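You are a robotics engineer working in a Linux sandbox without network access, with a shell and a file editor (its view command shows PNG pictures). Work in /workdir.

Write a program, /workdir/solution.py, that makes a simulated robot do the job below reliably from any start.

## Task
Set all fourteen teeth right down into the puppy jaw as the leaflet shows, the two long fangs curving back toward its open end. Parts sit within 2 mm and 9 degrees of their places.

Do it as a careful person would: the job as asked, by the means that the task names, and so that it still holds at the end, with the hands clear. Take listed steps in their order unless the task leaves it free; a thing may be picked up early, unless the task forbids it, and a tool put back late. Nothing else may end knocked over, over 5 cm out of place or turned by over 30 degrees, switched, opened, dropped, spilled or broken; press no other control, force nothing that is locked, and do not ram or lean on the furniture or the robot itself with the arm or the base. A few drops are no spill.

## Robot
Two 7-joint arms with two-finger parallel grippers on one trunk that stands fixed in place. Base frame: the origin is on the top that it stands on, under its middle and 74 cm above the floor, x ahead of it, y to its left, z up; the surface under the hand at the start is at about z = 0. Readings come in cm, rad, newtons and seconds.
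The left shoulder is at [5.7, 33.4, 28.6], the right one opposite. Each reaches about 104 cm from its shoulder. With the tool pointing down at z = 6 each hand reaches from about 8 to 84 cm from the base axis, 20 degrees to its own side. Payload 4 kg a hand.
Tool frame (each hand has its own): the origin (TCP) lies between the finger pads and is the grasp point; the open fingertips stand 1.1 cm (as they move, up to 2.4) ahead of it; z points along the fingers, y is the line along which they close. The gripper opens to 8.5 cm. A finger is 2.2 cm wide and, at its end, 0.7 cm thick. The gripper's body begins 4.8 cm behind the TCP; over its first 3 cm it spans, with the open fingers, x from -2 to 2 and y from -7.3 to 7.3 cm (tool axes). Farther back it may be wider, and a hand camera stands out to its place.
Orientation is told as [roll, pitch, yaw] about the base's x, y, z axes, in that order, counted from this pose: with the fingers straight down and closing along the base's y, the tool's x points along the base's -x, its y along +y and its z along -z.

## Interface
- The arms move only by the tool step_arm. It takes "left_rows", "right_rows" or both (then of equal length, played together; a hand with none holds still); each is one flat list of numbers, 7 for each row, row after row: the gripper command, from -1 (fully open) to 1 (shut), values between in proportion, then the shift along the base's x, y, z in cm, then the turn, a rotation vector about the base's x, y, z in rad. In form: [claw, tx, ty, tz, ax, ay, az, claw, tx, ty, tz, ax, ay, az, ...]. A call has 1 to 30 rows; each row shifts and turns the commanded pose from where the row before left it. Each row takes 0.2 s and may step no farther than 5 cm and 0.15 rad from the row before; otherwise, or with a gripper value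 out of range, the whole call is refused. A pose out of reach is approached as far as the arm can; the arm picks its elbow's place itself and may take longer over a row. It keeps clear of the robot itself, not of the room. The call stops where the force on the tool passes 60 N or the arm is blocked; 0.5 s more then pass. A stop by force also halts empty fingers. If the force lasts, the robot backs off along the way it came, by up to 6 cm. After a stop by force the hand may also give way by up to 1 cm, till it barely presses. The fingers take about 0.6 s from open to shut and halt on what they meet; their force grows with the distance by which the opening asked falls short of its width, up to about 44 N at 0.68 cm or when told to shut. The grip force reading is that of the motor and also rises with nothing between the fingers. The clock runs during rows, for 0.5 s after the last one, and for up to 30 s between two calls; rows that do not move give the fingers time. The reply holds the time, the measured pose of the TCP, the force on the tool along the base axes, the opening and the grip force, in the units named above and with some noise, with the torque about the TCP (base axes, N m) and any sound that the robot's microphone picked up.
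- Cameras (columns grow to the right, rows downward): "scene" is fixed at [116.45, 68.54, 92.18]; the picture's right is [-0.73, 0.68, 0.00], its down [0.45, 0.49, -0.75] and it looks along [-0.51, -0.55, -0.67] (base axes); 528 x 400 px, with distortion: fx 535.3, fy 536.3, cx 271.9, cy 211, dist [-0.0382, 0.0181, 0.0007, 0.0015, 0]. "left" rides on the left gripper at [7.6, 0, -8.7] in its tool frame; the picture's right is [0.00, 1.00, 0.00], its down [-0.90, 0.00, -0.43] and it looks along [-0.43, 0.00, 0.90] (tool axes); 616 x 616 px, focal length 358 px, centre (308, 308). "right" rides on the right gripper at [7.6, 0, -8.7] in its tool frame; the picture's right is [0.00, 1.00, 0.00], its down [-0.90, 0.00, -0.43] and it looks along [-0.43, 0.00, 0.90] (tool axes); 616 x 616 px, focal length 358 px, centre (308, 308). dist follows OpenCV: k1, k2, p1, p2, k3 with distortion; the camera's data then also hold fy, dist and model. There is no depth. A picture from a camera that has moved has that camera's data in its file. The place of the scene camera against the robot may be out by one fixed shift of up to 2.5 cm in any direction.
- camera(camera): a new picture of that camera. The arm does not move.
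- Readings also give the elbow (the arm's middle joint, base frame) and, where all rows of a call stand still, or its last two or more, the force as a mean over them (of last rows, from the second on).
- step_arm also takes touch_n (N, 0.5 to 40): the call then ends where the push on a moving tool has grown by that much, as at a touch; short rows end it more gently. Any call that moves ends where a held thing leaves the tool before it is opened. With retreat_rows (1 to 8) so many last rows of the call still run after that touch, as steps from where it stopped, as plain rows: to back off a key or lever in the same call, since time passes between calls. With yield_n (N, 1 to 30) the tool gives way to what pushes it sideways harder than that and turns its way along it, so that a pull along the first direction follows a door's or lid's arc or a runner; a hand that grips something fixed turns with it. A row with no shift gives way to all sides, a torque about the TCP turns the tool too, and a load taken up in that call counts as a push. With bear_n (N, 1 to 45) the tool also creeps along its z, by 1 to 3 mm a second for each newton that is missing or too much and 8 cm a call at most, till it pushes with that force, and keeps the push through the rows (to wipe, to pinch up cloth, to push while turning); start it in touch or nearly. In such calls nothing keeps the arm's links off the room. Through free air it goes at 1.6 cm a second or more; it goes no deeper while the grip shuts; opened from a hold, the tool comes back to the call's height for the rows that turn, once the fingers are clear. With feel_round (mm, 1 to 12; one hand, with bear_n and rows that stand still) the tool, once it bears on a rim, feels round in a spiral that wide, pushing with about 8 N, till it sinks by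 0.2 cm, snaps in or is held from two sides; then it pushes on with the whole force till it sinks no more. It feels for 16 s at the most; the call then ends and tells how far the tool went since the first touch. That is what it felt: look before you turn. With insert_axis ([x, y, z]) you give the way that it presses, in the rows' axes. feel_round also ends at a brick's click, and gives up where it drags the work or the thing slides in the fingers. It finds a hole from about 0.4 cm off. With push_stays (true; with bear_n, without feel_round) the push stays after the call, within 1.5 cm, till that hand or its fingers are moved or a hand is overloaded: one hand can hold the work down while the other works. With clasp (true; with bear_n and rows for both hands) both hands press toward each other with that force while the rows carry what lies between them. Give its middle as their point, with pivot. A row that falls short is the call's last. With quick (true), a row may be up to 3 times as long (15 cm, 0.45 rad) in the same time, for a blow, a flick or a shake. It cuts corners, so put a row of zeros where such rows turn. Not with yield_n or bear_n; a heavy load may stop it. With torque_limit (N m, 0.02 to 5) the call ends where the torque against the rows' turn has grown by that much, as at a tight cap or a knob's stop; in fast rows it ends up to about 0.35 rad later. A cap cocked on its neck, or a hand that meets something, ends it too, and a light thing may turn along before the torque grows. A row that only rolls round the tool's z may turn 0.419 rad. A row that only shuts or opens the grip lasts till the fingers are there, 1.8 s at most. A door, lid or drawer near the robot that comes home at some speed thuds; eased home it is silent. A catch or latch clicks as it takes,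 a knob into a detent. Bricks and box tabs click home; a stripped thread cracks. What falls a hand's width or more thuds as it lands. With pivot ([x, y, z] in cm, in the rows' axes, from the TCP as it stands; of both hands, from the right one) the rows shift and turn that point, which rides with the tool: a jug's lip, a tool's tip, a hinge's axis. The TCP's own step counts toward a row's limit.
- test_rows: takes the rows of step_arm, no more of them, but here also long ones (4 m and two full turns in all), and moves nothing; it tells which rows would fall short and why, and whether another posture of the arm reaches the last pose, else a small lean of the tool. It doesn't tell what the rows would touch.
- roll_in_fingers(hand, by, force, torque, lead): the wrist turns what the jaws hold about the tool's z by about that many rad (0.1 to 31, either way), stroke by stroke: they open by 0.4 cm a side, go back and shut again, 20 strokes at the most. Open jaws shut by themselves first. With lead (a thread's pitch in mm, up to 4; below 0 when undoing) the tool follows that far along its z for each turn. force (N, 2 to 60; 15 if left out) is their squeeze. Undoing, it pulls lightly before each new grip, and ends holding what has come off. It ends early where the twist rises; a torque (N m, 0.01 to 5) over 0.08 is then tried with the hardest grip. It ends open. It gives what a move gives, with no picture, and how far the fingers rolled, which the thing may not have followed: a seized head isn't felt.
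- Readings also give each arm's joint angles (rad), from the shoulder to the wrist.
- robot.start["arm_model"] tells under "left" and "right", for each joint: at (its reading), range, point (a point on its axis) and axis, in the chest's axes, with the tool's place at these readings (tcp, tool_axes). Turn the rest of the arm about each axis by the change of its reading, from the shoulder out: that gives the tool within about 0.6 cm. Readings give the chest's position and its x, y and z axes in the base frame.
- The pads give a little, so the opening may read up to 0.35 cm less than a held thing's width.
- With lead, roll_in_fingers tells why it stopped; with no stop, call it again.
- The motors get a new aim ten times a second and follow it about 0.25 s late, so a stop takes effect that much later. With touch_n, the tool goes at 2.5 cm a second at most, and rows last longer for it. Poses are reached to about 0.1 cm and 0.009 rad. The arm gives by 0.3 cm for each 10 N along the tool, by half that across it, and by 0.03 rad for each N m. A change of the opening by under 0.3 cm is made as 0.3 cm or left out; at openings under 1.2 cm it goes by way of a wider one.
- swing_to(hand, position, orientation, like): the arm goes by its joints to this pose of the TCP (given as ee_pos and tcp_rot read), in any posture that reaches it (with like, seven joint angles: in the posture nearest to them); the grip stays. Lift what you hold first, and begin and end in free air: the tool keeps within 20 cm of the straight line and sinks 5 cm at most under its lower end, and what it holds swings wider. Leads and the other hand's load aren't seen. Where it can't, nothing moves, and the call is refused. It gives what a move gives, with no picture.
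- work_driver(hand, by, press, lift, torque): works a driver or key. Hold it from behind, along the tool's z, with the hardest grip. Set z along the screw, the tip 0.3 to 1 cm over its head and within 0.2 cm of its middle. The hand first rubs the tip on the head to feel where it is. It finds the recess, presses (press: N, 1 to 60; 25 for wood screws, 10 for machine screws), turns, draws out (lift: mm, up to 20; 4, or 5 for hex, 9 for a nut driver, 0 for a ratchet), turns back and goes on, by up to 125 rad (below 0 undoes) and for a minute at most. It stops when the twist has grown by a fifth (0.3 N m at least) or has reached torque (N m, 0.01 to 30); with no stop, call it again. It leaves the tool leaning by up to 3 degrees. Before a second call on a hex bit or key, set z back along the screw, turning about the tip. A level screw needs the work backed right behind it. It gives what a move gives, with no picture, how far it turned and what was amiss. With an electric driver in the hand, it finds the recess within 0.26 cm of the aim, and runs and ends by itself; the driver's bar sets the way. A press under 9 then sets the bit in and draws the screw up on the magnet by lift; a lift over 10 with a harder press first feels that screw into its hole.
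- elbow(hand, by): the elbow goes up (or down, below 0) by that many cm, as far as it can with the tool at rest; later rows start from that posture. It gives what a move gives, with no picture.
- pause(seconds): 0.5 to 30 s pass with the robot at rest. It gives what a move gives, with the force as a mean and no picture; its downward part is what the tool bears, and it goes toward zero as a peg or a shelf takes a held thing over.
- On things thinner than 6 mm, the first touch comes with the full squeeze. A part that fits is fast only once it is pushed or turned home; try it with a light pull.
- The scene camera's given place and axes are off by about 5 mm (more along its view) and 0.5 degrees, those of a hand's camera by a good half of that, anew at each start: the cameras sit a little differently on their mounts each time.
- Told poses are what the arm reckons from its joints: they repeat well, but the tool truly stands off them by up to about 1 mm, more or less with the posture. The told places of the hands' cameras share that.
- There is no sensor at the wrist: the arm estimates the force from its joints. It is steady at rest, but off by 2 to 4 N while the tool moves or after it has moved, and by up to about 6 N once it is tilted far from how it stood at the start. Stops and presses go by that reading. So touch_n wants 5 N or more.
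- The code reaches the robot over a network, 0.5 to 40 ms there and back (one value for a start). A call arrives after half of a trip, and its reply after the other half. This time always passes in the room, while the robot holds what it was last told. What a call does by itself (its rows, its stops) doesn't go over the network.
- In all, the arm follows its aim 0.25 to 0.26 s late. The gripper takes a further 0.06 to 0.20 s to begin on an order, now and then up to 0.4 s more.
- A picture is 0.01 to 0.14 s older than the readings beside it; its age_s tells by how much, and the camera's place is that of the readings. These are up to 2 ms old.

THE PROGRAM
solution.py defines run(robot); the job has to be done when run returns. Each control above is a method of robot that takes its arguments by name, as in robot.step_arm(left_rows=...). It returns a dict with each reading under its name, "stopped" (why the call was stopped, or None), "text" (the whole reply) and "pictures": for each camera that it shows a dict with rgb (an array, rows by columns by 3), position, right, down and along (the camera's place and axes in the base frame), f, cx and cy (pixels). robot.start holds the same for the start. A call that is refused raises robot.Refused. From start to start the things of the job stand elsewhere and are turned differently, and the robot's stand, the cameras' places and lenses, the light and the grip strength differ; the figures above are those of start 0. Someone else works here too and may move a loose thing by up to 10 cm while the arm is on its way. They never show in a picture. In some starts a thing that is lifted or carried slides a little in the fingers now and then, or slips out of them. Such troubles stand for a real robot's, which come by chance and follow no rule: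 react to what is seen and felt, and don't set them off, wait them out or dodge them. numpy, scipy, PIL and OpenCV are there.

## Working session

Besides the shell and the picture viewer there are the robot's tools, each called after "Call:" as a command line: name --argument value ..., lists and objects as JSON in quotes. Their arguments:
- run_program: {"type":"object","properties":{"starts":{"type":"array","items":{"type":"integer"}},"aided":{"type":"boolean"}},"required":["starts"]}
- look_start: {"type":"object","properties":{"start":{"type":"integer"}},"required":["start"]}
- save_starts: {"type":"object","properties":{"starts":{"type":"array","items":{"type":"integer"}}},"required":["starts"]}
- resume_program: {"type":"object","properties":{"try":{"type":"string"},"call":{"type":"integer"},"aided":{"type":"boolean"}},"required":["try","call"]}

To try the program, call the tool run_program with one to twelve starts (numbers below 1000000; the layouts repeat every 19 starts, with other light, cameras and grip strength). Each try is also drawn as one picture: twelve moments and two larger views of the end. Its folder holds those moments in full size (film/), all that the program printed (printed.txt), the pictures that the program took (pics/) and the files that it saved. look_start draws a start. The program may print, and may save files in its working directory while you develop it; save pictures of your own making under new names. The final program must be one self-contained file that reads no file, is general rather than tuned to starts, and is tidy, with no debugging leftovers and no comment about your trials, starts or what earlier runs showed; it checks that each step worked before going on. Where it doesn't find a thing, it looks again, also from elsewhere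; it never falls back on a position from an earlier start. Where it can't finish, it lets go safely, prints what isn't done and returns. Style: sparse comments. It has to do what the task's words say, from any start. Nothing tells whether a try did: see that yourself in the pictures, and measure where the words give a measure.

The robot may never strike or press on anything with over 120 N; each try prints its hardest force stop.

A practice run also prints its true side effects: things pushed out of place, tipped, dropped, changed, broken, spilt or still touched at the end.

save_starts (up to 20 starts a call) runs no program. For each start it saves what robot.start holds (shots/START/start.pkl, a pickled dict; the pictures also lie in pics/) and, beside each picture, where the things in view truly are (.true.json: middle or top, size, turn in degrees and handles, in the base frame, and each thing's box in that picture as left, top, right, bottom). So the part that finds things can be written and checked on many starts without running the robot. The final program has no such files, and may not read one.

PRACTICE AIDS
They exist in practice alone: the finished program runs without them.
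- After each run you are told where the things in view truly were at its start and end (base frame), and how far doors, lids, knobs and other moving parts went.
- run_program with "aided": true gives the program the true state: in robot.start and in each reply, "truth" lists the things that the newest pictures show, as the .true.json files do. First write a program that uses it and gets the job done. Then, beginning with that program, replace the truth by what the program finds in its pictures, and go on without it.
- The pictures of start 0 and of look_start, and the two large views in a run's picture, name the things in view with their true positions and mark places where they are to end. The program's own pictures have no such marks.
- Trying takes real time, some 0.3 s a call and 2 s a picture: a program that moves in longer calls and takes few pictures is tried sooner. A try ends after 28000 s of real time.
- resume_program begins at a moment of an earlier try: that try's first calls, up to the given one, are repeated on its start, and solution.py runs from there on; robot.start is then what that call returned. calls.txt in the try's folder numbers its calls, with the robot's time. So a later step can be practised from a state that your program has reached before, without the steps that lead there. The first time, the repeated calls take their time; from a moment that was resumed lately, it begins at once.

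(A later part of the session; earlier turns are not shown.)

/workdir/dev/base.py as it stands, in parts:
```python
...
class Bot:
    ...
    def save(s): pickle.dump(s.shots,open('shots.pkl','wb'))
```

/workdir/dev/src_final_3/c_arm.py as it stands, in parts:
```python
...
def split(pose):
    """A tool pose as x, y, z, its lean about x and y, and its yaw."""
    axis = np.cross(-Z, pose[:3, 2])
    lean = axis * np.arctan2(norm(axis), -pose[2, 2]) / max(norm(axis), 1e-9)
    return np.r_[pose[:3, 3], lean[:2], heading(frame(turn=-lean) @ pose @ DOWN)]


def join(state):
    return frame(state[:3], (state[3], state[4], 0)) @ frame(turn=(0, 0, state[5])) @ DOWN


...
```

View /workdir/dev/halfturn.png

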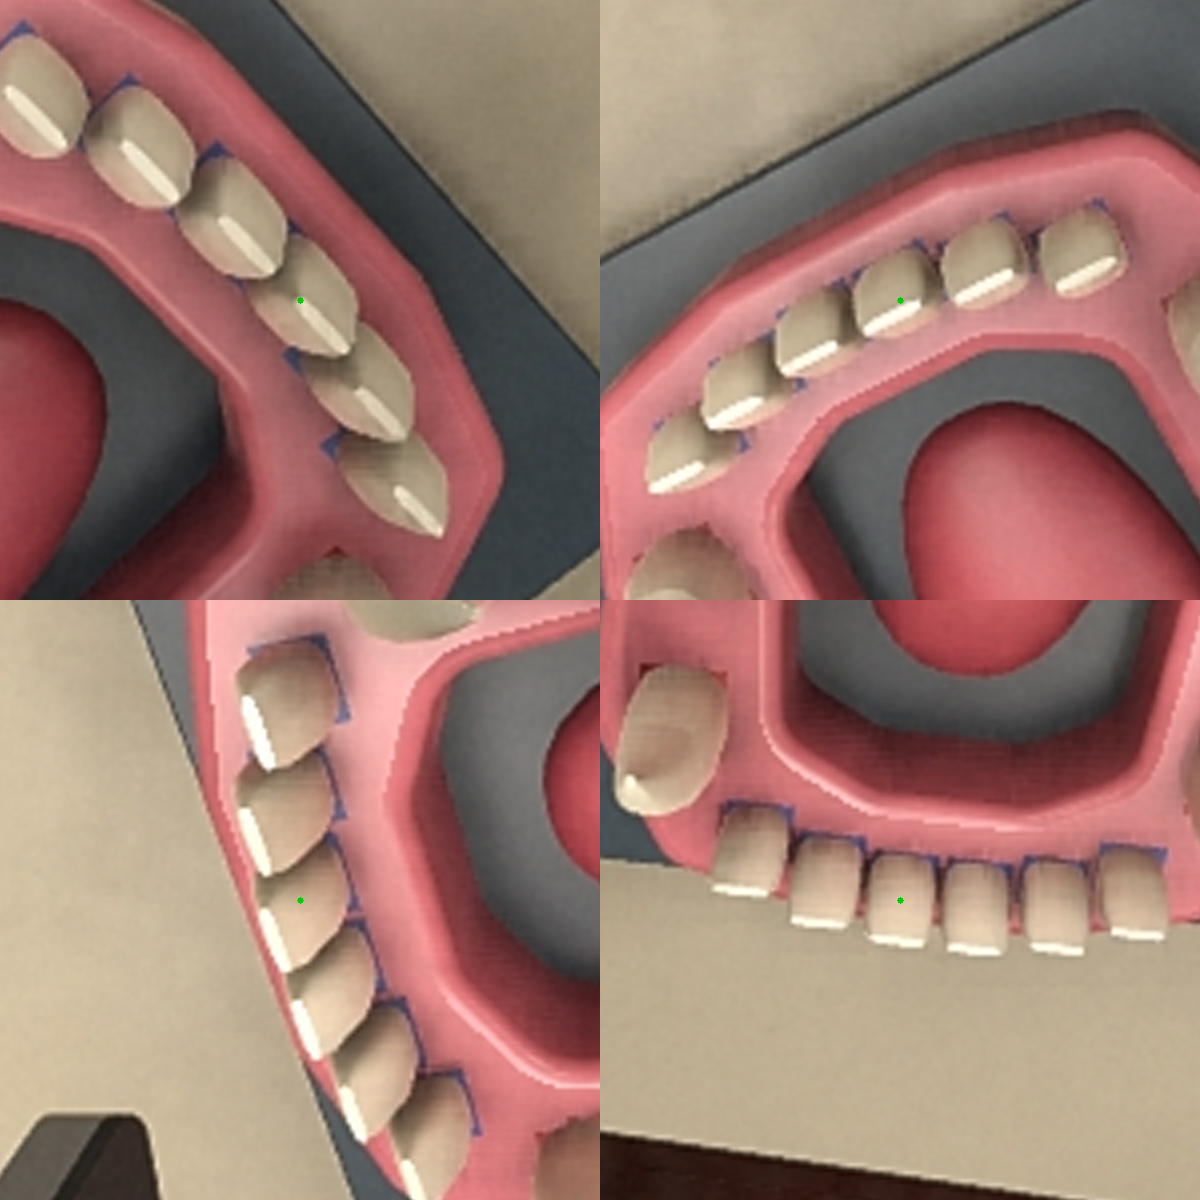

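View /workdir/runs/037_start31000/film.png

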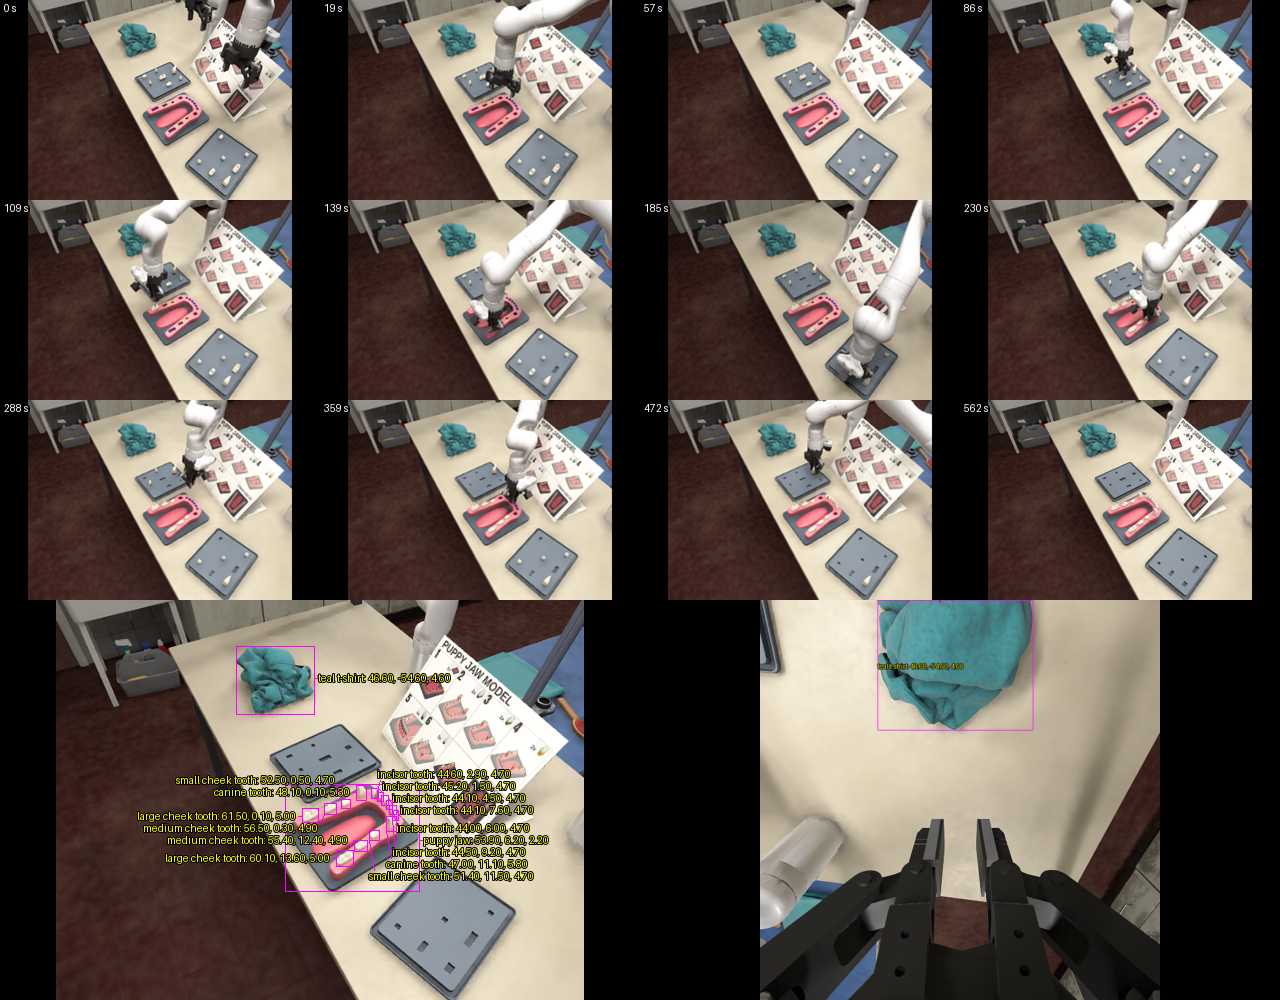

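Call:
run_program --starts '[31012,31013,31014,31015,31016,31017,31018,640321,777013,850962,93417,512888]'

```text
start 31012: the program ran to its end; ended at 552 s after 372 calls; force stops 0; side effects: none; picture: runs/038_start31012/film.png
truly, at the start (base frame, cm): puppy jaw middle [47.2, 5.7, 2.2], turned 94.0 degrees; incisor tooth middle [45.4, -26.9, 2.6], turned 87.0 degrees; incisor tooth middle [38.5, -14.5, 2.6], turned 87.0 degrees; incisor tooth middle [53.2, -21.2, 2.6], turned 87.0 degrees; canine tooth middle [38.0, -20.5, 4.1], turned 87.0 degrees; small cheek tooth middle [52.9, -27.2, 2.6], turned 87.0 degrees; medium cheek tooth middle [45.9, -14.9, 2.8], turned 87.0 degrees; large cheek tooth middle [45.7, -20.9, 2.9], turned 87.0 degrees; incisor tooth middle [56.5, 27.5, 2.6], turned 94.0 degrees; incisor tooth middle [48.6, 33.0, 2.6], turned 94.0 degrees; incisor tooth middle [40.7, 38.4, 2.6], turned 94.0 degrees; canine tooth middle [55.5, 39.4, 4.1], turned 94.0 degrees; small cheek tooth middle [41.5, 26.5, 2.6], turned 94.0 degrees; medium cheek tooth middle [56.1, 33.5, 2.8], turned 94.0 degrees; large cheek tooth middle [48.2, 38.9, 2.9], turned 94.0 degrees; puppy jaw parts tray middle [48.6, 33.0, 0.8], turned 94.0 degrees
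truly, at the end (base frame, cm): puppy jaw middle [47.2, 5.7, 2.2], turned 94.0 degrees; incisor tooth middle [56.0, 10.3, 4.7], turned 94.0 degrees; incisor tooth middle [56.6, 2.5, 4.7], turned 94.0 degrees; incisor tooth middle [57.0, 4.1, 4.7], turned 94.0 degrees; canine tooth middle [54.0, 0.6, 5.8], turned 94.0 degrees; small cheek tooth middle [49.6, 0.4, 4.7], turned 94.0 degrees; medium cheek tooth middle [45.7, -0.5, 4.9], turned 94.0 degrees; large cheek tooth middle [40.9, -1.6, 5.0], turned 94.0 degrees; incisor tooth middle [57.2, 5.6, 4.7], turned 94.0 degrees; incisor tooth middle [57.1, 7.2, 4.7], turned 94.0 degrees; incisor tooth middle [56.7, 8.8, 4.7], turned 94.0 degrees; canine tooth middle [53.2, 11.8, 5.8], turned 95.0 degrees; small cheek tooth middle [48.7, 11.3, 4.7], turned 94.0 degrees; medium cheek tooth middle [44.7, 11.6, 4.9], turned 94.0 degrees; large cheek tooth middle [39.8, 11.9, 5.0], turned 94.0 degrees; teal t-shirt middle [46.6, -54.6, 4.6], its own corners (two of the hem, then the upper outer ends) [[50.9, -44.8, 0.2], [49.0, -48.0, 0.1], [42.6, -45.0, 3.0], [44.1, -45.0, 0.4]], the middle of its top edge [44.5, -60.5, 7.9], 13% lying open

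start 31013: the program ran to its end; ended at 482 s after 351 calls; force stops 0; side effects: none; picture: runs/038_start31013/film.png
truly, at the start (base frame, cm): puppy jaw middle [60.7, 27.1, 2.2], turned 46.0 degrees; incisor tooth middle [37.8, 5.1, 2.6], turned 35.0 degrees; incisor tooth middle [43.2, 18.1, 2.6], turned 35.0 degrees; incisor tooth middle [47.0, 2.4, 2.6], turned 35.0 degrees; canine tooth middle [38.2, 14.8, 4.1], turned 35.0 degrees; small cheek tooth middle [42.1, -1.0, 2.6], turned 35.0 degrees; medium cheek tooth middle [47.5, 12.0, 2.8], turned 35.0 degrees; large cheek tooth middle [42.6, 8.5, 2.9], turned 35.0 degrees; incisor tooth middle [77.7, 32.9, 2.6], turned 42.0 degrees; incisor tooth middle [77.1, 42.4, 2.6], turned 42.0 degrees; incisor tooth middle [76.5, 52.0, 2.6], turned 42.0 degrees; canine tooth middle [86.5, 41.0, 4.1], turned 42.0 degrees; small cheek tooth middle [67.6, 44.0, 2.6], turned 42.0 degrees; medium cheek tooth middle [82.2, 36.9, 2.8], turned 42.0 degrees; large cheek tooth middle [81.6, 46.5, 2.9], turned 42.0 degrees; puppy jaw leaflet middle [38.6, 49.5, 13.3], turned 40.0 degrees
truly, at the end (base frame, cm): puppy jaw middle [60.7, 27.1, 2.2], turned 46.0 degrees; incisor tooth middle [67.3, 19.7, 4.7], turned 46.0 degrees; incisor tooth middle [64.5, 18.0, 4.7], turned 46.0 degrees; incisor tooth middle [66.0, 18.7, 4.7], turned 46.0 degrees; canine tooth middle [61.5, 18.6, 5.8], turned 45.0 degrees; small cheek tooth middle [58.4, 21.8, 4.7], turned 46.0 degrees; medium cheek tooth middle [55.0, 24.2, 4.9], turned 46.0 degrees; large cheek tooth middle [51.0, 27.1, 5.0], turned 46.0 degrees; incisor tooth middle [68.4, 20.8, 4.7], turned 45.0 degrees; incisor tooth middle [69.3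, 22.1, 4.7], turned 45.0 degrees; incisor tooth middle [70.0, 23.6, 4.7], turned -135.0 degrees; canine tooth middle [69.3, 26.7, 5.8], turned 46.0 degrees; small cheek tooth middle [66.0, 29.7, 4.7], turned 46.0 degrees; medium cheek tooth middle [63.5, 32.9, 4.9], turned 45.0 degrees; large cheek tooth middle [60.5, 36.9, 5.0], turned 46.0 degrees; puppy jaw leaflet middle [38.6, 49.5, 13.3], turned 40.0 degrees

start 31014: the program ran to its end; ended at 636 s after 446 calls; force stops 0; side effects: none; picture: runs/038_start31014/film.png
truly, at the start (base frame, cm): puppy jaw middle [38.8, 4.2, 2.2], turned -24.0 degrees; incisor tooth middle [62.3, -18.4, 2.6], turned 140.0 degrees; incisor tooth middle [48.2, -16.4, 2.6], turned 140.0 degrees; incisor tooth middle [62.5, -8.8, 2.6], turned 140.0 degrees; canine tooth middle [52.7, -20.4, 4.1], turned 140.0 degrees; small cheek tooth middle [67.1, -12.6, 2.6], turned 140.0 degrees; medium cheek tooth middle [53.1, -10.7, 2.8], turned 140.0 degrees; large cheek tooth middle [57.7, -14.5, 2.9], turned 140.0 degrees; incisor tooth middle [30.3, 23.9, 2.6], turned 135.0 degrees; incisor tooth middle [20.8, 22.8, 2.6], turned 135.0 degrees; incisor tooth middle [11.2, 21.6, 2.6], turned 135.0 degrees; canine tooth middle [21.7, 32.2, 4.1], turned 135.0 degrees; small cheek tooth middle [19.8, 13.2, 2.6], turned 135.0 degrees; medium cheek tooth middle [26.1, 28.1, 2.8], turned 135.0 degrees; large cheek tooth middle [16.5, 27.0, 2.9], turned 135.0 degrees; puppy jaw leaflet middle [25.6, -23.8, 13.3], turned 138.0 degrees
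truly, at the end (base frame, cm): puppy jaw middle [38.8, 4.2, 2.2], turned -24.0 degrees; incisor tooth middle [35.5, -5.1, 4.7], turned 157.0 degrees; incisor tooth middle [38.7, -5.6, 4.7], turned 156.0 degrees; incisor tooth middle [37.1, -5.5, 4.7], turned 157.0 degrees; canine tooth middle [41.3, -3.9, 5.8], turned -24.0 degrees; small cheek tooth middle [43.0, 0.2, 4.7], turned 156.0 degrees; medium cheek tooth middle [45.2, 3.6, 4.9], turned 156.0 degrees; large cheek tooth middle [47.7, 7.9, 5.0], turned 156.0 degrees; incisor tooth middle [34.0, -4.5, 4.7], turned 156.0 degrees; incisor tooth middle [32.8, -3.6, 4.7], turned 156.0 degrees; incisor tooth middle [31.5, -2.6, 4.7], turned 156.0 degrees; canine tooth middle [31.1, 0.6, 5.8], turned -24.0 degrees; small cheek tooth middle [32.9, 4.6, 4.7], turned 156.0 degrees; medium cheek tooth middle [34.0, 8.5, 4.9], turned 156.0 degrees; large cheek tooth middle [35.3, 13.3, 5.0], turned 156.0 degrees

start 31015: the program ran to its end; ended at 561 s after 372 calls; force stops 0; side effects: none; picture: runs/038_start31015/film.png
truly, at the start (base frame, cm): puppy jaw middle [50.9, 7.5, 2.2], turned 99.0 degrees; incisor tooth middle [50.3, -25.7, 2.6], turned 92.0 degrees; incisor tooth middle [42.3, -14.1, 2.6], turned 92.0 degrees; incisor tooth middle [57.6, -19.4, 2.6], turned 92.0 degrees; canine tooth middle [42.4, -20.1, 4.1], turned 92.0 degrees; small cheek tooth middle [57.8, -25.4, 2.6], turned 92.0 degrees; medium cheek tooth middle [49.8, -13.7, 2.8], turned 92.0 degrees; large cheek tooth middle [50.1, -19.7, 2.9], turned 92.0 degrees; incisor tooth middle [53.2, 29.3, 2.6], turned 95.0 degrees; incisor tooth middle [45.2, 34.6, 2.6], turned 95.0 degrees; incisor tooth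 middle [37.2, 39.9, 2.6], turned 95.0 degrees; canine tooth middle [52.0, 41.2, 4.1], turned 95.0 degrees; small cheek tooth middle [38.3, 28.0, 2.6], turned 95.0 degrees; medium cheek tooth middle [52.7, 35.3, 2.8], turned 95.0 degrees; large cheek tooth middle [44.7, 40.6, 2.9], turned 95.0 degrees; puppy jaw parts tray middle [45.2, 34.6, 0.8], turned 95.0 degrees
truly, at the end (base frame, cm): puppy jaw middle [50.9, 7.5, 2.2], turned 99.0 degrees; incisor tooth middle [60.4, 5.0, 4.7], turned 99.0 degrees; incisor tooth middle [60.0, 11.3, 4.7], turned 99.0 degrees; incisor tooth middle [60.8, 6.7, 4.7], turned 99.0 degrees; canine tooth middle [58.1, 3.0, 5.8], turned 99.0 degrees; small cheek tooth middle [53.7, 2.4, 4.7], turned 99.0 degrees; medium cheek tooth middle [49.8, 1.2, 4.9], turned 99.0 degrees; large cheek tooth middle [45.1, -0.3, 5.0], turned 99.0 degrees; incisor tooth middle [59.2, 12.8, 4.7], turned 99.0 degrees; incisor tooth middle [60.5, 9.8, 4.7], turned 99.0 degrees; incisor tooth middle [60.8, 8.3, 4.7], turned 98.0 degrees; canine tooth middle [56.3, 14.0, 5.8], turned 99.0 degrees; small cheek tooth middle [52.0, 13.3, 4.7], turned 99.0 degrees; medium cheek tooth middle [47.9, 13.2, 4.9], turned 98.0 degrees; large cheek tooth middle [43.0, 13.1, 5.0], turned 98.0 degrees; teal t-shirt middle [46.6, -54.6, 4.6], its own corners (two of the hem, then the upper outer ends) [[50.9, -44.8, 0.2], [49.0, -48.0, 0.1], [42.6, -45.0, 3.0], [44.1, -45.0, 0.4]], the middle of its top edge [44.5, -60.5, 7.9], 13% lying open

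start 31016: the program ran to its end; ended at 563 s after 382 calls; force stops 0; side effects: none; picture: runs/038_start31016/film.png
truly, at the start (base frame, cm): puppy jaw middle [48.0, 3.9, 2.2], turned 93.0 degrees; incisor tooth middle [45.1, -26.8, 2.6], turned 95.0 degrees; incisor tooth middle [36.6, -15.4, 2.6], turned 95.0 degrees; incisor tooth middle [52.1, -20.2, 2.6], turned 95.0 degrees; canine tooth middle [36.9, -21.4, 4.1], turned 95.0 degrees; small cheek tooth middle [52.6, -26.1, 2.6], turned 95.0 degrees; medium cheek tooth middle [44.1, -14.8, 2.8], turned 95.0 degrees; large cheek tooth middle [44.6, -20.8, 2.9], turned 95.0 degrees; incisor tooth middle [57.9, 26.0, 2.6], turned 94.0 degrees; incisor tooth middle [50.0, 31.4, 2.6], turned 94.0 degrees; incisor tooth middle [42.1, 36.8, 2.6], turned 94.0 degrees; canine tooth middle [56.8, 38.0, 4.1], turned 94.0 degrees; small cheek tooth middle [43.0, 24.9, 2.6], turned 94.0 degrees; medium cheek tooth middle [57.5, 32.0, 2.8], turned 94.0 degrees; large cheek tooth middle [49.5, 37.4, 2.9], turned 94.0 degrees; puppy jaw parts tray middle [50.0, 31.4, 0.8], turned 94.0 degrees
truly, at the end (base frame, cm): puppy jaw middle [48.0, 3.9, 2.2], turned 93.0 degrees; incisor tooth middle [56.9, 8.3, 4.7], turned 93.0 degrees; incisor tooth middle [57.3, 0.6, 4.7], turned 93.0 degrees; incisor tooth middle [57.8, 2.2, 4.7], turned 93.0 degrees; canine tooth middle [54.8, -1.3, 5.8], turned 93.0 degrees; small cheek tooth middle [50.3, -1.5, 4.7], turned 93.0 degrees; medium cheek tooth middle [46.4, -2.3, 4.9], turned 93.0 degrees; large cheek tooth middle [41.5, -3.3, 5.0], turned 93.0 degrees; incisor tooth middle [57.9, 3.7, 4.7], turned 94.0 degrees; incisor tooth middle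 [57.9, 5.3, 4.7], turned 93.0 degrees; incisor tooth middle [57.5, 6.8, 4.7], turned 94.0 degrees; canine tooth middle [54.1, 9.8, 5.8], turned 93.0 degrees; small cheek tooth middle [49.7, 9.5, 4.7], turned 93.0 degrees; medium cheek tooth middle [45.6, 9.8, 4.9], turned 94.0 degrees; large cheek tooth middle [40.7, 10.2, 5.0], turned 93.0 degrees; teal t-shirt middle [46.6, -54.6, 4.6], its own corners (two of the hem, then the upper outer ends) [[50.9, -44.8, 0.2], [49.0, -48.0, 0.1], [42.6, -45.0, 3.0], [44.1, -45.0, 0.4]], the middle of its top edge [44.5, -60.5, 7.9], 13% lying open

start 31017: the program ran to its end; ended at 567 s after 372 calls; force stops 0; side effects: none; picture: runs/038_start31017/film.png
truly, at the start (base frame, cm): puppy jaw middle [50.5, -2.9, 2.2], turned 89.0 degrees; incisor tooth middle [46.1, -35.8, 2.6], turned 101.0 degrees; incisor tooth middle [36.5, -25.4, 2.6], turned 101.0 degrees; incisor tooth middle [52.4, -28.5, 2.6], turned 101.0 degrees; canine tooth middle [37.5, -31.3, 4.1], turned 101.0 degrees; small cheek tooth middle [53.5, -34.4, 2.6], turned 101.0 degrees; medium cheek tooth middle [43.9, -24.0, 2.8], turned 101.0 degrees; large cheek tooth middle [45.0, -29.9, 2.9], turned 101.0 degrees; incisor tooth middle [55.1, 19.2, 2.6], turned 84.0 degrees; incisor tooth middle [48.3, 26.0, 2.6], turned 84.0 degrees; incisor tooth middle [41.5, 32.8, 2.6], turned 84.0 degrees; canine tooth middle [56.2, 31.2, 4.1], turned 84.0 degrees; small cheek tooth middle [40.2, 20.9, 2.6], turned 84.0 degrees; medium cheek tooth middle [55.7, 25.2, 2.8], turned 84.0 degrees; large cheek tooth middle [48.9, 32.0, 2.9], turned 84.0 degrees; puppy jaw parts tray middle [45.0, -29.9, 0.8], turned 101.0 degrees
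truly, at the end (base frame, cm): puppy jaw middle [50.5, -2.9, 2.2], turned 89.0 degrees; incisor tooth middle [60.2, -5.4, 4.7], turned 89.0 degrees; incisor tooth middle [60.4, -3.8, 4.7], turned 89.0 degrees; incisor tooth middle [60.4, -2.2, 4.7], turned 89.0 degrees; canine tooth middle [56.9, -8.6, 5.8], turned 89.0 degrees; small cheek tooth middle [52.4, -8.5, 4.7], turned 89.0 degrees; medium cheek tooth middle [48.5, -9.0, 4.9], turned 89.0 degrees; large cheek tooth middle [43.6, -9.6, 5.0], turned 89.0 degrees; incisor tooth middle [59.7, 0.8, 4.7], turned 89.0 degrees; incisor tooth middle [60.2, -0.7, 4.7], turned 90.0 degrees; incisor tooth middle [59.6, -6.9, 4.7], turned 89.0 degrees; canine tooth middle [57.1, 2.6, 5.8], turned 89.0 degrees; small cheek tooth middle [52.6, 2.5, 4.7], turned 89.0 degrees; medium cheek tooth middle [48.6, 3.2, 4.9], turned 89.0 degrees; large cheek tooth middle [43.8, 3.9, 5.0], turned 89.0 degrees; teal t-shirt middle [46.6, -64.6, 4.6], its own corners (two of the hem, then the upper outer ends) [[50.9, -54.8, 0.2], [49.0, -58.0, 0.1], [42.6, -55.0, 3.0], [44.1, -55.0, 0.4]], the middle of its top edge [44.5, -70.5, 7.9], 13% lying open

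start 31018: the program ran to its end; ended at 554 s after 371 calls; force stops 0; side effects: none; picture: runs/038_start31018/film.png
truly, at the start (base frame, cm): puppy jaw middle [53.4, -5.7, 2.2], turned 99.0 degrees; incisor tooth middle [51.0, -36.5, 2.6], turned 93.0 degrees; incisor tooth middle [42.9, -25.0, 2.6], turned 93.0 degrees; incisor tooth middle [58.2, -30.1, 2.6], turned 93.0 degrees; canine tooth middle [43.0, -31.0, 4.1], turned 93.0 degrees; small cheek tooth middle [58.5, -36.1, 2.6], turned 93.0 degrees; medium cheek tooth middle [50.4, -24.6, 2.8], turned 93.0 degrees; large cheek tooth middle [50.7, -30.5, 2.9], turned 93.0 degrees; incisor tooth middle [55.9, 17.4, 2.6], turned 91.0 degrees; incisor tooth middle [48.2, 23.2, 2.6], turned 91.0 degrees; incisor tooth middle [40.6, 29.0, 2.6], turned 91.0 degrees; canine tooth middle [55.4, 29.4, 4.1], turned 91.0 degrees; small cheek tooth middle [40.9, 17.0, 2.6], turned 91.0 degrees; medium cheek tooth middle [55.7, 23.4, 2.8], turned 91.0 degrees; large cheek tooth middle [48.1, 29.2, 2.9], turned 91.0 degrees; puppy jaw parts tray middle [50.7, -30.5, 0.8], turned 93.0 degrees
truly, at the end (base frame, cm): puppy jaw middle [53.4, -5.7, 2.2], turned 99.0 degrees; incisor tooth middle [63.4, -4.9, 4.7], turned 98.0 degrees; incisor tooth middle [63.1, -8.2, 4.7], turned 99.0 degrees; incisor tooth middle [63.4, -6.5, 4.7], turned 99.0 degrees; canine tooth middle [60.7, -10.3, 5.8], turned 99.0 degrees; small cheek tooth middle [56.2, -10.9, 4.7], turned 99.0 degrees; medium cheek tooth middle [52.4, -12.0, 4.9], turned 98.0 degrees; large cheek tooth middle [47.7, -13.5, 5.0], turned 98.0 degrees; incisor tooth middle [63.1, -3.4, 4.7], turned 98.0 degrees; incisor tooth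 middle [62.6, -1.9, 4.7], turned 99.0 degrees; incisor tooth middle [61.9, -0.4, 4.7], turned 98.0 degrees; canine tooth middle [58.9, 0.8, 5.8], turned 99.0 degrees; small cheek tooth middle [54.5, 0.0, 4.7], turned 99.0 degrees; medium cheek tooth middle [50.5, 0.0, 4.9], turned 98.0 degrees; large cheek tooth middle [45.6, -0.1, 5.0], turned 98.0 degrees; teal t-shirt middle [46.6, -64.6, 4.6], its own corners (two of the hem, then the upper outer ends) [[50.9, -54.8, 0.2], [49.0, -58.0, 0.1], [42.6, -55.0, 3.0], [44.1, -55.0, 0.4]], the middle of its top edge [44.5, -70.5, 7.9], 13% lying open

start 640321: the program ran to its end; ended at 551 s after 373 calls; force stops 0; side effects: none; picture: runs/038_start640321/film.png
truly, at the start (base frame, cm): puppy jaw middle [43.2, 3.3, 2.2], turned 90.0 degrees; incisor tooth middle [46.4, -25.6, 2.6], turned 85.0 degrees; incisor tooth middle [39.9, -13.1, 2.6], turned 85.0 degrees; incisor tooth middle [54.3, -20.3, 2.6], turned 85.0 degrees; canine tooth middle [39.2, -19.0, 4.1], turned 85.0 degrees; small cheek tooth middle [53.8, -26.3, 2.6], turned 85.0 degrees; medium cheek tooth middle [47.4, -13.7, 2.8], turned 85.0 degrees; large cheek tooth middle [46.9, -19.7, 2.9], turned 85.0 degrees; incisor tooth middle [53.8, 29.7, 2.6], turned 93.0 degrees; incisor tooth middle [46.0, 35.3, 2.6], turned 93.0 degrees; incisor tooth middle [38.2, 40.9, 2.6], turned 93.0 degrees; canine tooth middle [53.0, 41.6, 4.1], turned 93.0 degrees; small cheek tooth middle [38.8, 28.9, 2.6], turned 93.0 degrees; medium cheek tooth middle [53.5, 35.6, 2.8], turned 93.0 degrees; large cheek tooth middle [45.7, 41.2, 2.9], turned 93.0 degrees; puppy jaw parts tray middle [46.0, 35.3, 0.8], turned 93.0 degrees
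truly, at the end (base frame, cm): puppy jaw middle [43.2, 3.3, 2.2], turned 90.0 degrees; incisor tooth middle [53.1, 2.5, 4.7], turned 89.0 degrees; incisor tooth middle [52.3, -0.6, 4.7], turned 90.0 degrees; incisor tooth middle [52.9, 1.0, 4.7], turned 90.0 degrees; canine tooth middle [49.7, -2.3, 5.8], turned 90.0 degrees; small cheek tooth middle [45.2, -2.2, 4.7], turned 90.0 degrees; medium cheek tooth middle [41.3, -2.8, 4.9], turned 90.0 degrees; large cheek tooth middle [36.3, -3.5, 5.0], turned 90.0 degrees; incisor tooth middle [53.1, 4.1, 4.7], turned 91.0 degrees; incisor tooth middle [52.8, 5.7, 4.7], turned 90.0 degrees; incisor tooth middle [52.3, 7.2, 4.7], turned 90.0 degrees; canine tooth middle [49.6, 8.9, 5.8], turned 90.0 degrees; small cheek tooth middle [45.2, 8.8, 4.7], turned 91.0 degrees; medium cheek tooth middle [41.2, 9.3, 4.9], turned 90.0 degrees; large cheek tooth middle [36.3, 10.0, 5.0], turned 90.0 degrees; teal t-shirt middle [46.6, -54.6, 4.6], its own corners (two of the hem, then the upper outer ends) [[50.9, -44.8, 0.2], [49.0, -48.0, 0.1], [42.6, -45.0, 3.0], [44.1, -45.0, 0.4]], the middle of its top edge [44.5, -60.5, 7.9], 13% lying open

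start 777013: the program ran to its end; ended at 561 s after 373 calls; force stops 0; side effects: none; picture: runs/038_start777013/film.png
truly, at the start (base frame, cm): puppy jaw middle [48.0, 3.9, 2.2], turned 93.0 degrees; incisor tooth middle [45.1, -26.8, 2.6], turned 95.0 degrees; incisor tooth middle [36.6, -15.4, 2.6], turned 95.0 degrees; incisor tooth middle [52.1, -20.2, 2.6], turned 95.0 degrees; canine tooth middle [36.9, -21.4, 4.1], turned 95.0 degrees; small cheek tooth middle [52.6, -26.1, 2.6], turned 95.0 degrees; medium cheek tooth middle [44.1, -14.8, 2.8], turned 95.0 degrees; large cheek tooth middle [44.6, -20.8, 2.9], turned 95.0 degrees; incisor tooth middle [57.9, 26.0, 2.6], turned 94.0 degrees; incisor tooth middle [50.0, 31.4, 2.6], turned 94.0 degrees; incisor tooth middle [42.1, 36.8, 2.6], turned 94.0 degrees; canine tooth middle [56.8, 38.0, 4.1], turned 94.0 degrees; small cheek tooth middle [43.0, 24.9, 2.6], turned 94.0 degrees; medium cheek tooth middle [57.5, 32.0, 2.8], turned 94.0 degrees; large cheek tooth middle [49.5, 37.4, 2.9], turned 94.0 degrees; puppy jaw parts tray middle [44.6, -20.8, 0.8], turned 95.0 degrees
truly, at the end (base frame, cm): puppy jaw middle [48.0, 3.9, 2.2], turned 93.0 degrees; incisor tooth middle [56.9, 8.4, 4.7], turned 94.0 degrees; incisor tooth middle [57.3, 0.6, 4.7], turned 94.0 degrees; incisor tooth middle [57.8, 2.2, 4.7], turned 94.0 degrees; canine tooth middle [54.8, -1.3, 5.8], turned 93.0 degrees; small cheek tooth middle [50.4, -1.4, 4.7], turned 93.0 degrees; medium cheek tooth middle [46.4, -2.3, 4.9], turned 93.0 degrees; large cheek tooth middle [41.5, -3.3, 5.0], turned 93.0 degrees; incisor tooth middle [57.9, 3.7, 4.7], turned 93.0 degrees; incisor tooth middle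 [57.9, 5.2, 4.7], turned 93.0 degrees; incisor tooth middle [57.5, 6.8, 4.7], turned 93.0 degrees; canine tooth middle [54.1, 9.9, 5.8], turned 93.0 degrees; small cheek tooth middle [49.6, 9.5, 4.7], turned 93.0 degrees; medium cheek tooth middle [45.7, 9.8, 4.9], turned 93.0 degrees; large cheek tooth middle [40.7, 10.2, 5.0], turned 93.0 degrees; teal t-shirt middle [46.6, -54.6, 4.6], its own corners (two of the hem, then the upper outer ends) [[50.9, -44.8, 0.2], [49.0, -48.0, 0.1], [42.6, -45.0, 3.0], [44.1, -45.0, 0.4]], the middle of its top edge [44.5, -60.5, 7.9], 13% lying open

start 850962: the program ran to its end; ended at 546 s after 371 calls; force stops 0; side effects: none; picture: runs/038_start850962/film.png
truly, at the start (base frame, cm): puppy jaw middle [50.5, -2.9, 2.2], turned 89.0 degrees; incisor tooth middle [46.1, -35.8, 2.6], turned 101.0 degrees; incisor tooth middle [36.5, -25.4, 2.6], turned 101.0 degrees; incisor tooth middle [52.4, -28.5, 2.6], turned 101.0 degrees; canine tooth middle [37.5, -31.3, 4.1], turned 101.0 degrees; small cheek tooth middle [53.5, -34.4, 2.6], turned 101.0 degrees; medium cheek tooth middle [43.9, -24.0, 2.8], turned 101.0 degrees; large cheek tooth middle [45.0, -29.9, 2.9], turned 101.0 degrees; incisor tooth middle [55.1, 19.2, 2.6], turned 84.0 degrees; incisor tooth middle [48.3, 26.0, 2.6], turned 84.0 degrees; incisor tooth middle [41.5, 32.8, 2.6], turned 84.0 degrees; canine tooth middle [56.2, 31.2, 4.1], turned 84.0 degrees; small cheek tooth middle [40.2, 20.9, 2.6], turned 84.0 degrees; medium cheek tooth middle [55.7, 25.2, 2.8], turned 84.0 degrees; large cheek tooth middle [48.9, 32.0, 2.9], turned 84.0 degrees; puppy jaw parts tray middle [48.3, 26.0, 0.8], turned 84.0 degrees
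truly, at the end (base frame, cm): puppy jaw middle [50.5, -2.9, 2.2], turned 89.0 degrees; incisor tooth middle [60.5, -3.8, 4.7], turned 89.0 degrees; incisor tooth middle [60.2, -5.3, 4.7], turned 89.0 degrees; incisor tooth middle [59.6, -6.9, 4.7], turned 89.0 degrees; canine tooth middle [56.9, -8.6, 5.8], turned 89.0 degrees; small cheek tooth middle [52.5, -8.4, 4.7], turned 89.0 degrees; medium cheek tooth middle [48.5, -9.0, 4.9], turned 90.0 degrees; large cheek tooth middle [43.6, -9.6, 5.0], turned 89.0 degrees; incisor tooth middle [60.5, -2.3, 4.7], turned 89.0 degrees; incisor tooth middle [60.2, -0.7, 4.7], turned 89.0 degrees; incisor tooth middle [59.7, 0.8, 4.7], turned 89.0 degrees; canine tooth middle [57.1, 2.6, 5.8], turned 89.0 degrees; small cheek tooth middle [52.6, 2.6, 4.7], turned 90.0 degrees; medium cheek tooth middle [48.7, 3.2, 4.9], turned 89.0 degrees; large cheek tooth middle [43.7, 3.9, 5.0], turned 89.0 degrees; teal t-shirt middle [46.6, -64.6, 4.6], its own corners (two of the hem, then the upper outer ends) [[50.9, -54.8, 0.2], [49.0, -58.0, 0.1], [42.6, -55.0, 3.0], [44.1, -55.0, 0.4]], the middle of its top edge [44.5, -70.5, 7.9], 13% lying open

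start 93417: the program ran to its end; ended at 560 s after 372 calls; force stops 0; side effects: none; picture: runs/038_start93417/film.png
truly, at the start (base frame, cm): puppy jaw middle [50.7, 5.2, 2.2], turned 104.0 degrees; incisor tooth middle [47.7, -26.8, 2.6], turned 95.0 degrees; incisor tooth middle [39.2, -15.4, 2.6], turned 95.0 degrees; incisor tooth middle [54.7, -20.2, 2.6], turned 95.0 degrees; canine tooth middle [39.5, -21.4, 4.1], turned 95.0 degrees; small cheek tooth middle [55.2, -26.1, 2.6], turned 95.0 degrees; medium cheek tooth middle [46.7, -14.8, 2.8], turned 95.0 degrees; large cheek tooth middle [47.2, -20.8, 2.9], turned 95.0 degrees; incisor tooth middle [56.5, 28.0, 2.6], turned 98.0 degrees; incisor tooth middle [48.2, 32.9, 2.6], turned 98.0 degrees; incisor tooth middle [39.9, 37.7, 2.6], turned 98.0 degrees; canine tooth middle [54.6, 39.9, 4.1], turned 98.0 degrees; small cheek tooth middle [41.6, 25.9, 2.6], turned 98.0 degrees; medium cheek tooth middle [55.6, 34.0, 2.8], turned 98.0 degrees; large cheek tooth middle [47.3, 38.8, 2.9], turned 98.0 degrees; puppy jaw parts tray middle [47.2, -20.8, 0.8], turned 95.0 degrees
truly, at the end (base frame, cm): puppy jaw middle [50.7, 5.2, 2.2], turned 104.0 degrees; incisor tooth middle [60.5, 3.7, 4.7], turned 104.0 degrees; incisor tooth middle [59.5, 9.9, 4.7], turned 105.0 degrees; incisor tooth middle [60.7, 5.3, 4.7], turned 104.0 degrees; canine tooth middle [58.4, 1.4, 5.8], turned 104.0 degrees; small cheek tooth middle [54.0, 0.4, 4.7], turned 104.0 degrees; medium cheek tooth middle [50.3, -1.2, 4.9], turned 104.0 degrees; large cheek tooth middle [45.7, -3.0, 5.0], turned 105.0 degrees; incisor tooth middle [58.6, 11.3, 4.7], turned 104.0 degrees; incisor tooth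 middle [60.2, 8.4, 4.7], turned 104.0 degrees; incisor tooth middle [60.5, 6.9, 4.7], turned 104.0 degrees; canine tooth middle [55.6, 12.2, 5.8], turned 105.0 degrees; small cheek tooth middle [51.3, 11.0, 4.7], turned 104.0 degrees; medium cheek tooth middle [47.3, 10.6, 4.9], turned 104.0 degrees; large cheek tooth middle [42.4, 10.1, 5.0], turned 104.0 degrees; teal t-shirt middle [46.6, -54.6, 4.6], its own corners (two of the hem, then the upper outer ends) [[50.9, -44.8, 0.2], [49.0, -48.0, 0.1], [42.6, -45.0, 3.0], [44.1, -45.0, 0.4]], the middle of its top edge [44.5, -60.5, 7.9], 13% lying open

start 512888: the program ran to its end; ended at 557 s after 380 calls; force stops 0; side effects: none; picture: runs/038_start512888/film.png
truly, at the start (base frame, cm): puppy jaw middle [43.2, 3.3, 2.2], turned 90.0 degrees; incisor tooth middle [46.4, -25.6, 2.6], turned 85.0 degrees; incisor tooth middle [39.9, -13.1, 2.6], turned 85.0 degrees; incisor tooth middle [54.3, -20.3, 2.6], turned 85.0 degrees; canine tooth middle [39.2, -19.0, 4.1], turned 85.0 degrees; small cheek tooth middle [53.8, -26.3, 2.6], turned 85.0 degrees; medium cheek tooth middle [47.4, -13.7, 2.8], turned 85.0 degrees; large cheek tooth middle [46.9, -19.7, 2.9], turned 85.0 degrees; incisor tooth middle [53.8, 29.7, 2.6], turned 93.0 degrees; incisor tooth middle [46.0, 35.3, 2.6], turned 93.0 degrees; incisor tooth middle [38.2, 40.9, 2.6], turned 93.0 degrees; canine tooth middle [53.0, 41.6, 4.1], turned 93.0 degrees; small cheek tooth middle [38.8, 28.9, 2.6], turned 93.0 degrees; medium cheek tooth middle [53.5, 35.6, 2.8], turned 93.0 degrees; large cheek tooth middle [45.7, 41.2, 2.9], turned 93.0 degrees; puppy jaw parts tray middle [46.9, -19.7, 0.8], turned 85.0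 degrees
truly, at the end (base frame, cm): puppy jaw middle [43.2, 3.3, 2.2], turned 90.0 degrees; incisor tooth middle [53.2, 2.6, 4.7], turned 90.0 degrees; incisor tooth middle [52.4, -0.6, 4.7], turned 90.0 degrees; incisor tooth middle [52.9, 1.0, 4.7], turned 90.0 degrees; canine tooth middle [49.7, -2.3, 5.8], turned 90.0 degrees; small cheek tooth middle [45.3, -2.2, 4.7], turned 90.0 degrees; medium cheek tooth middle [41.3, -2.9, 4.9], turned 90.0 degrees; large cheek tooth middle [36.3, -3.5, 5.0], turned 90.0 degrees; incisor tooth middle [53.1, 4.1, 4.7], turned 90.0 degrees; incisor tooth middle [52.9, 5.6, 4.7], turned 91.0 degrees; incisor tooth middle [52.3, 7.2, 4.7], turned 91.0 degrees; canine tooth middle [49.6, 8.9, 5.8], turned 90.0 degrees; small cheek tooth middle [45.2, 8.8, 4.7], turned 90.0 degrees; medium cheek tooth middle [41.2, 9.4, 4.9], turned 90.0 degrees; large cheek tooth middle [36.3, 10.1, 5.0], turned 90.0 degrees; teal t-shirt middle [46.6, -54.6, 4.6], its own corners (two of the hem, then the upper outer ends) [[50.9, -44.8, 0.2], [49.0, -48.0, 0.1], [42.6, -45.0, 3.0], [44.1, -45.0, 0.4]], the middle of its top edge [44.5, -60.5, 7.9], 13% lying open
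```

```bash
cd /workdir && cat runs/03[78]_*/printed.txt; head -c 900 runs/038_start31014/calls.txt; echo; for d in runs/037_* runs/038_*; do echo "$d calls $(wc -l < $d/calls.txt) bear $(grep -c bear_n $d/calls.txt) cam $(grep -c camera $d/calls.txt) thud $(grep -ci 'thud' $d/calls.txt) slip $(grep -ci 'slip\|left the\|leaves' $d/calls.txt)"; done; md5sum solution.py dev/final_3.py runs/038_start31014/solution.py
```

```text
1 1.6 s step_arm
2 3.1 s step_arm
3 8.2 s step_arm
4 13.3 s step_arm
5 13.3 s camera
6 13.6 s test_rows
7 18.5 s step_arm
8 20.0 s elbow
9 20.1 s camera
10 20.1 s test_rows
11 22.9 s step_arm
12 22.9 s camera
13 23.0 s test_rows
14 25.9 s step_arm
15 25.9 s camera
16 26.0 s test_rows
17 28.7 s step_arm
18 28.7 s camera
19 36.2 s step_arm
20 36.2 s test_rows
21 41.7 s step_arm
22 41.7 s camera
23 41.8 s test_rows
24 44.5 s step_arm
25 44.5 s camera
26 44.6 s test_rows
27 47.5 s step_arm
28 47.5 s camera
29 47.6 s test_rows
30 50.4 s step_arm
31 50.4 s camera
32 52.0 s test_rows
33 54.5 s step_arm
34 54.5 s camera
35 54.6 s test_rows
36 57.9 s step_arm
37 57.9 s camera
38 58.9 s test_rows
39 62.2 s step_arm
40 62.2 s camera
41 62.3 s test_rows
42 65.6 s step_arm
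43 65.7 s camera
44 66.9 s test_rows
45 71.2 s step_arm
46 71.2 s camera
47 74.8 s step_arm
48 75.6 s step_arm
49 76.3 s step_arm
runs/037_start31000 calls 379 bear 0 cam 60 thud 0 slip 0
runs/037_start31001 calls 367 bear 0 cam 59 thud 0 slip 0
runs/037_start31002 calls 375 bear 0 cam 59 thud 0 slip 0
runs/037_start31003 calls 369 bear 0 cam 59 thud 0 slip 0
runs/037_start31004 calls 371 bear 0 cam 59 thud 0 slip 0
runs/037_start31005 calls 374 bear 0 cam 59 thud 0 slip 0
runs/037_start31006 calls 371 bear 0 cam 59 thud 0 slip 0
runs/037_start31007 calls 375 bear 0 cam 59 thud 0 slip 0
runs/037_start31008 calls 371 bear 0 cam 59 thud 0 slip 0
runs/037_start31009 calls 374 bear 0 cam 59 thud 0 slip 0
runs/037_start31010 calls 371 bear 0 cam 59 thud 0 slip 0
runs/037_start31011 calls 370 bear 0 cam 59 thud 0 slip 0
runs/038_start31012 calls 372 bear 0 cam 59 thud 0 slip 0
runs/038_start31013 calls 351 bear 0 cam 55 thud 0 slip 0
runs/038_start31014 calls 446 bear 0 cam 67 thud 0 slip 0
runs/038_start31015 calls 372 bear 0 cam 59 thud 0 slip 0
runs/038_start31016 calls 382 bear 0 cam 60 thud 0 slip 0
runs/038_start31017 calls 372 bear 0 cam 59 thud 0 slip 0
runs/038_start31018 calls 371 bear 0 cam 59 thud 0 slip 0
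runs/038_start512888 calls 380 bear 0 cam 60 thud 0 slip 0
runs/038_start640321 calls 373 bear 0 cam 59 thud 0 slip 0
runs/038_start777013 calls 373 bear 0 cam 59 thud 0 slip 0
runs/038_start850962 calls 371 bear 0 cam 59 thud 0 slip 0
runs/038_start93417 calls 372 bear 0 cam 59 thud 0 slip 0
96340e22896e39e15ab1788341a02e11  solution.py
96340e22896e39e15ab1788341a02e11  dev/final_3.py
96340e22896e39e15ab1788341a02e11  runs/038_start31014/solution.py
```

View /workdir/runs/038_start31014/film.png

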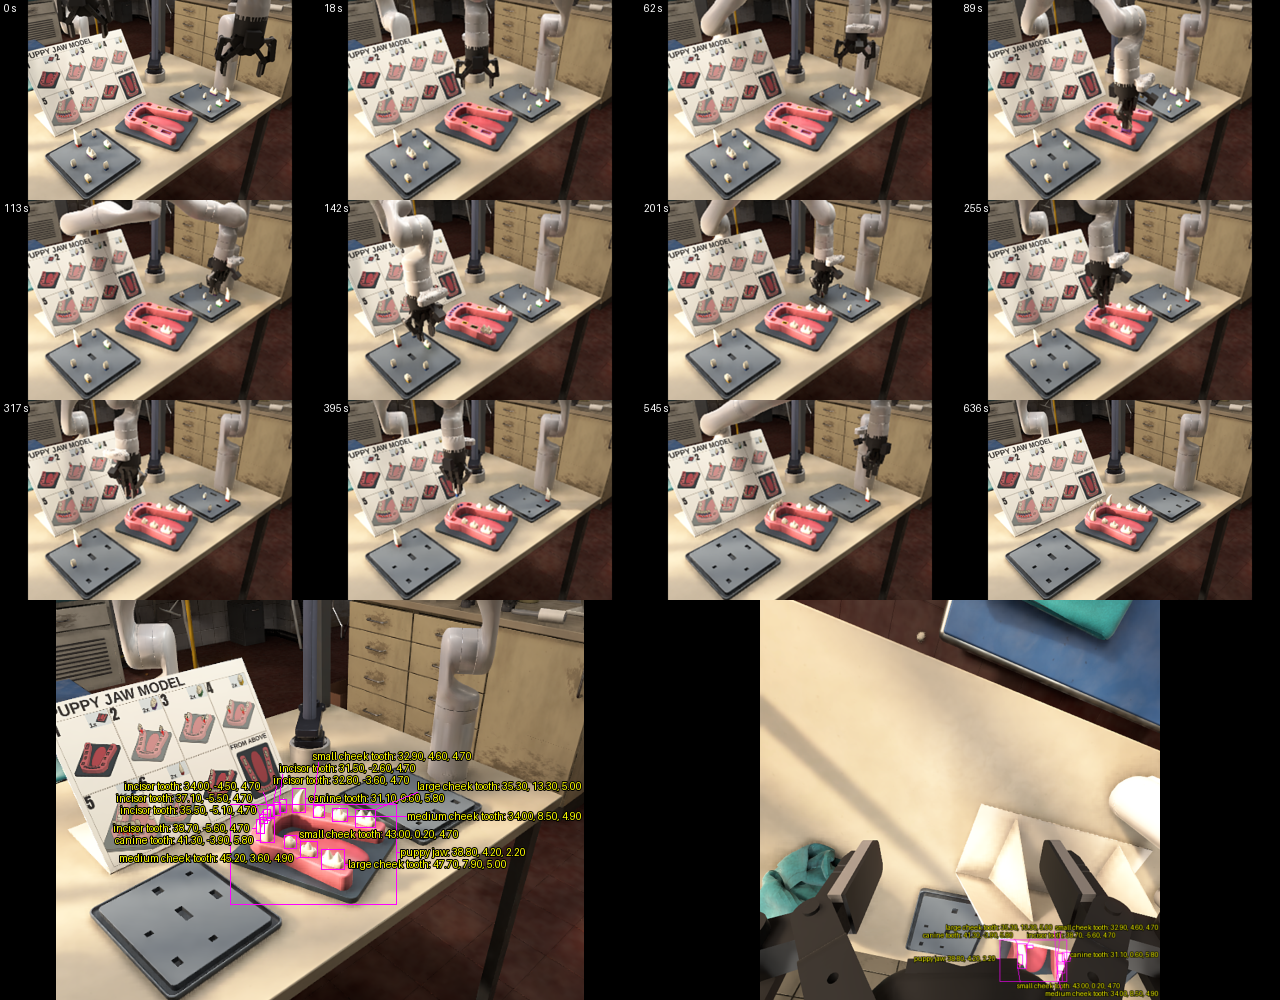

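```bash
cd /workdir && python3 - <<'EOF'
import glob, numpy as np, cv2
from PIL import Image
def seq(d):
    L=[l.split() for l in open(d+'/calls.txt')]
    return [(int(l[0]),float(l[1])) for l in L if l[3]=='camera']
for n in ('037_start31000','038_start31016','038_start512888','038_start31014'):
    s=seq('runs/'+n); print(n,' '.join(f"{c}" for c,t in s[12:]))
    L=[l.split() for l in open('runs/'+n+'/calls.txt')]
    print('   ',''.join({'camera':'C','step_arm':'.','test_rows':'t','elbow':'','swing_to':'S'}.get(l[3],'?') for l in L[45:]))
fs=sorted(glob.glob('runs/038_start31014/pics/*.png')); fs=[f for f in fs if int(f.split('/')[-1][:3])>250]
tiles=[]
for f in fs[:32]:
    t=cv2.resize(np.array(Image.open(f).convert('RGB')),(200,200),interpolation=cv2.INTER_AREA)
    cv2.putText(t,f.split('/')[-1][:-4],(3,14),0,0.5,(255,255,0),1); tiles.append(t)
tiles+=[np.zeros_like(tiles[0])]*(-len(tiles)%8)
Image.fromarray(np.vstack([np.hstack(tiles[i:i+8]) for i in range(0,len(tiles),8)])).save('dev/s31014.png')
EOF
```

```text
037_start31000 44 47 55 66 70 78 89 92 100 111 114 122 133 136 144 155 159 167 178 181 189 200 203 211 222 225 233 244 248 256 267 270 278 289 292 300 311 314 322 331 342 345 354 365 368 371 374 377
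    .C.......C..........C.t.C.......C..........Ct.C.......C..........Ct.C.......C..........Ct.C.......C..........C.t.C.......C..........Ct.C.......C..........Ct.C.......C..........Ct.C.......C..........C.t.C.......C..........Ct.C.......C..........Ct.C.......C..........Ct.C.......C........C..........Ct.C........C..........Ct.Ct.Ct.Ct.C..
038_start31016 45 48 56 67 71 79 90 93 101 112 115 123 132 143 146 154 165 169 177 188 191 199 210 213 221 232 236 244 255 258 266 277 280 288 299 303 311 322 325 333 344 348 357 368 371 374 377 380
    t.C.......C..........C.t.C.......C..........Ct.C.......C..........Ct.C.......C........C..........Ct.C.......C..........C.t.C.......C..........Ct.C.......C..........Ct.C.......C..........C.t.C.......C..........Ct.C.......C..........Ct.C.......C..........C.t.C.......C..........Ct.C.......C..........C.t.C.......C..........Ct.Ct.Ct.Ct.C..
038_start512888 45 48 56 67 71 79 90 93 101 112 115 123 134 137 145 156 160 168 179 182 190 201 204 212 223 226 234 245 249 257 268 271 279 290 293 301 312 315 323 332 343 346 354 365 369 372 375 378
    t.C.......C..........C.t.C.......C..........Ct.C.......C..........Ct.C.......C..........Ct.C.......C..........C.t.C.......C..........Ct.C.......C..........Ct.C.......C..........Ct.C.......C..........C.t.C.......C..........Ct.C.......C..........Ct.C.......C..........Ct.C.......C........C..........Ct.C.......C..........Ct.Ct.Ct.Ct.C..
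038_start31014 43 46 54 65 72 81 92 95 103 114 117 125 136 139 147 158 161 169 180 183 191 202 205 213 224 227 235 246 249 257 268 271 279 290 295 303 314 317 326 335 345 354 363 372 383 387 395 404 413 422 432 435 438 441 444
    C.......C..........Ctttt.C.......C..........Ct.C.......C..........Ct.C.......C..........Ct.C.......C..........Ct.C.......C..........Ct.C.......C..........Ct.C.......C..........Ct.C.......C..........Ct.C.......C..........Ct.C.......C..........Cttt.C.......C..........Ct.C........C........C.........C........C........C........C..........Ct.C.......C........C........C........C.........Ct.Ct.Ct.Ct.C..
```

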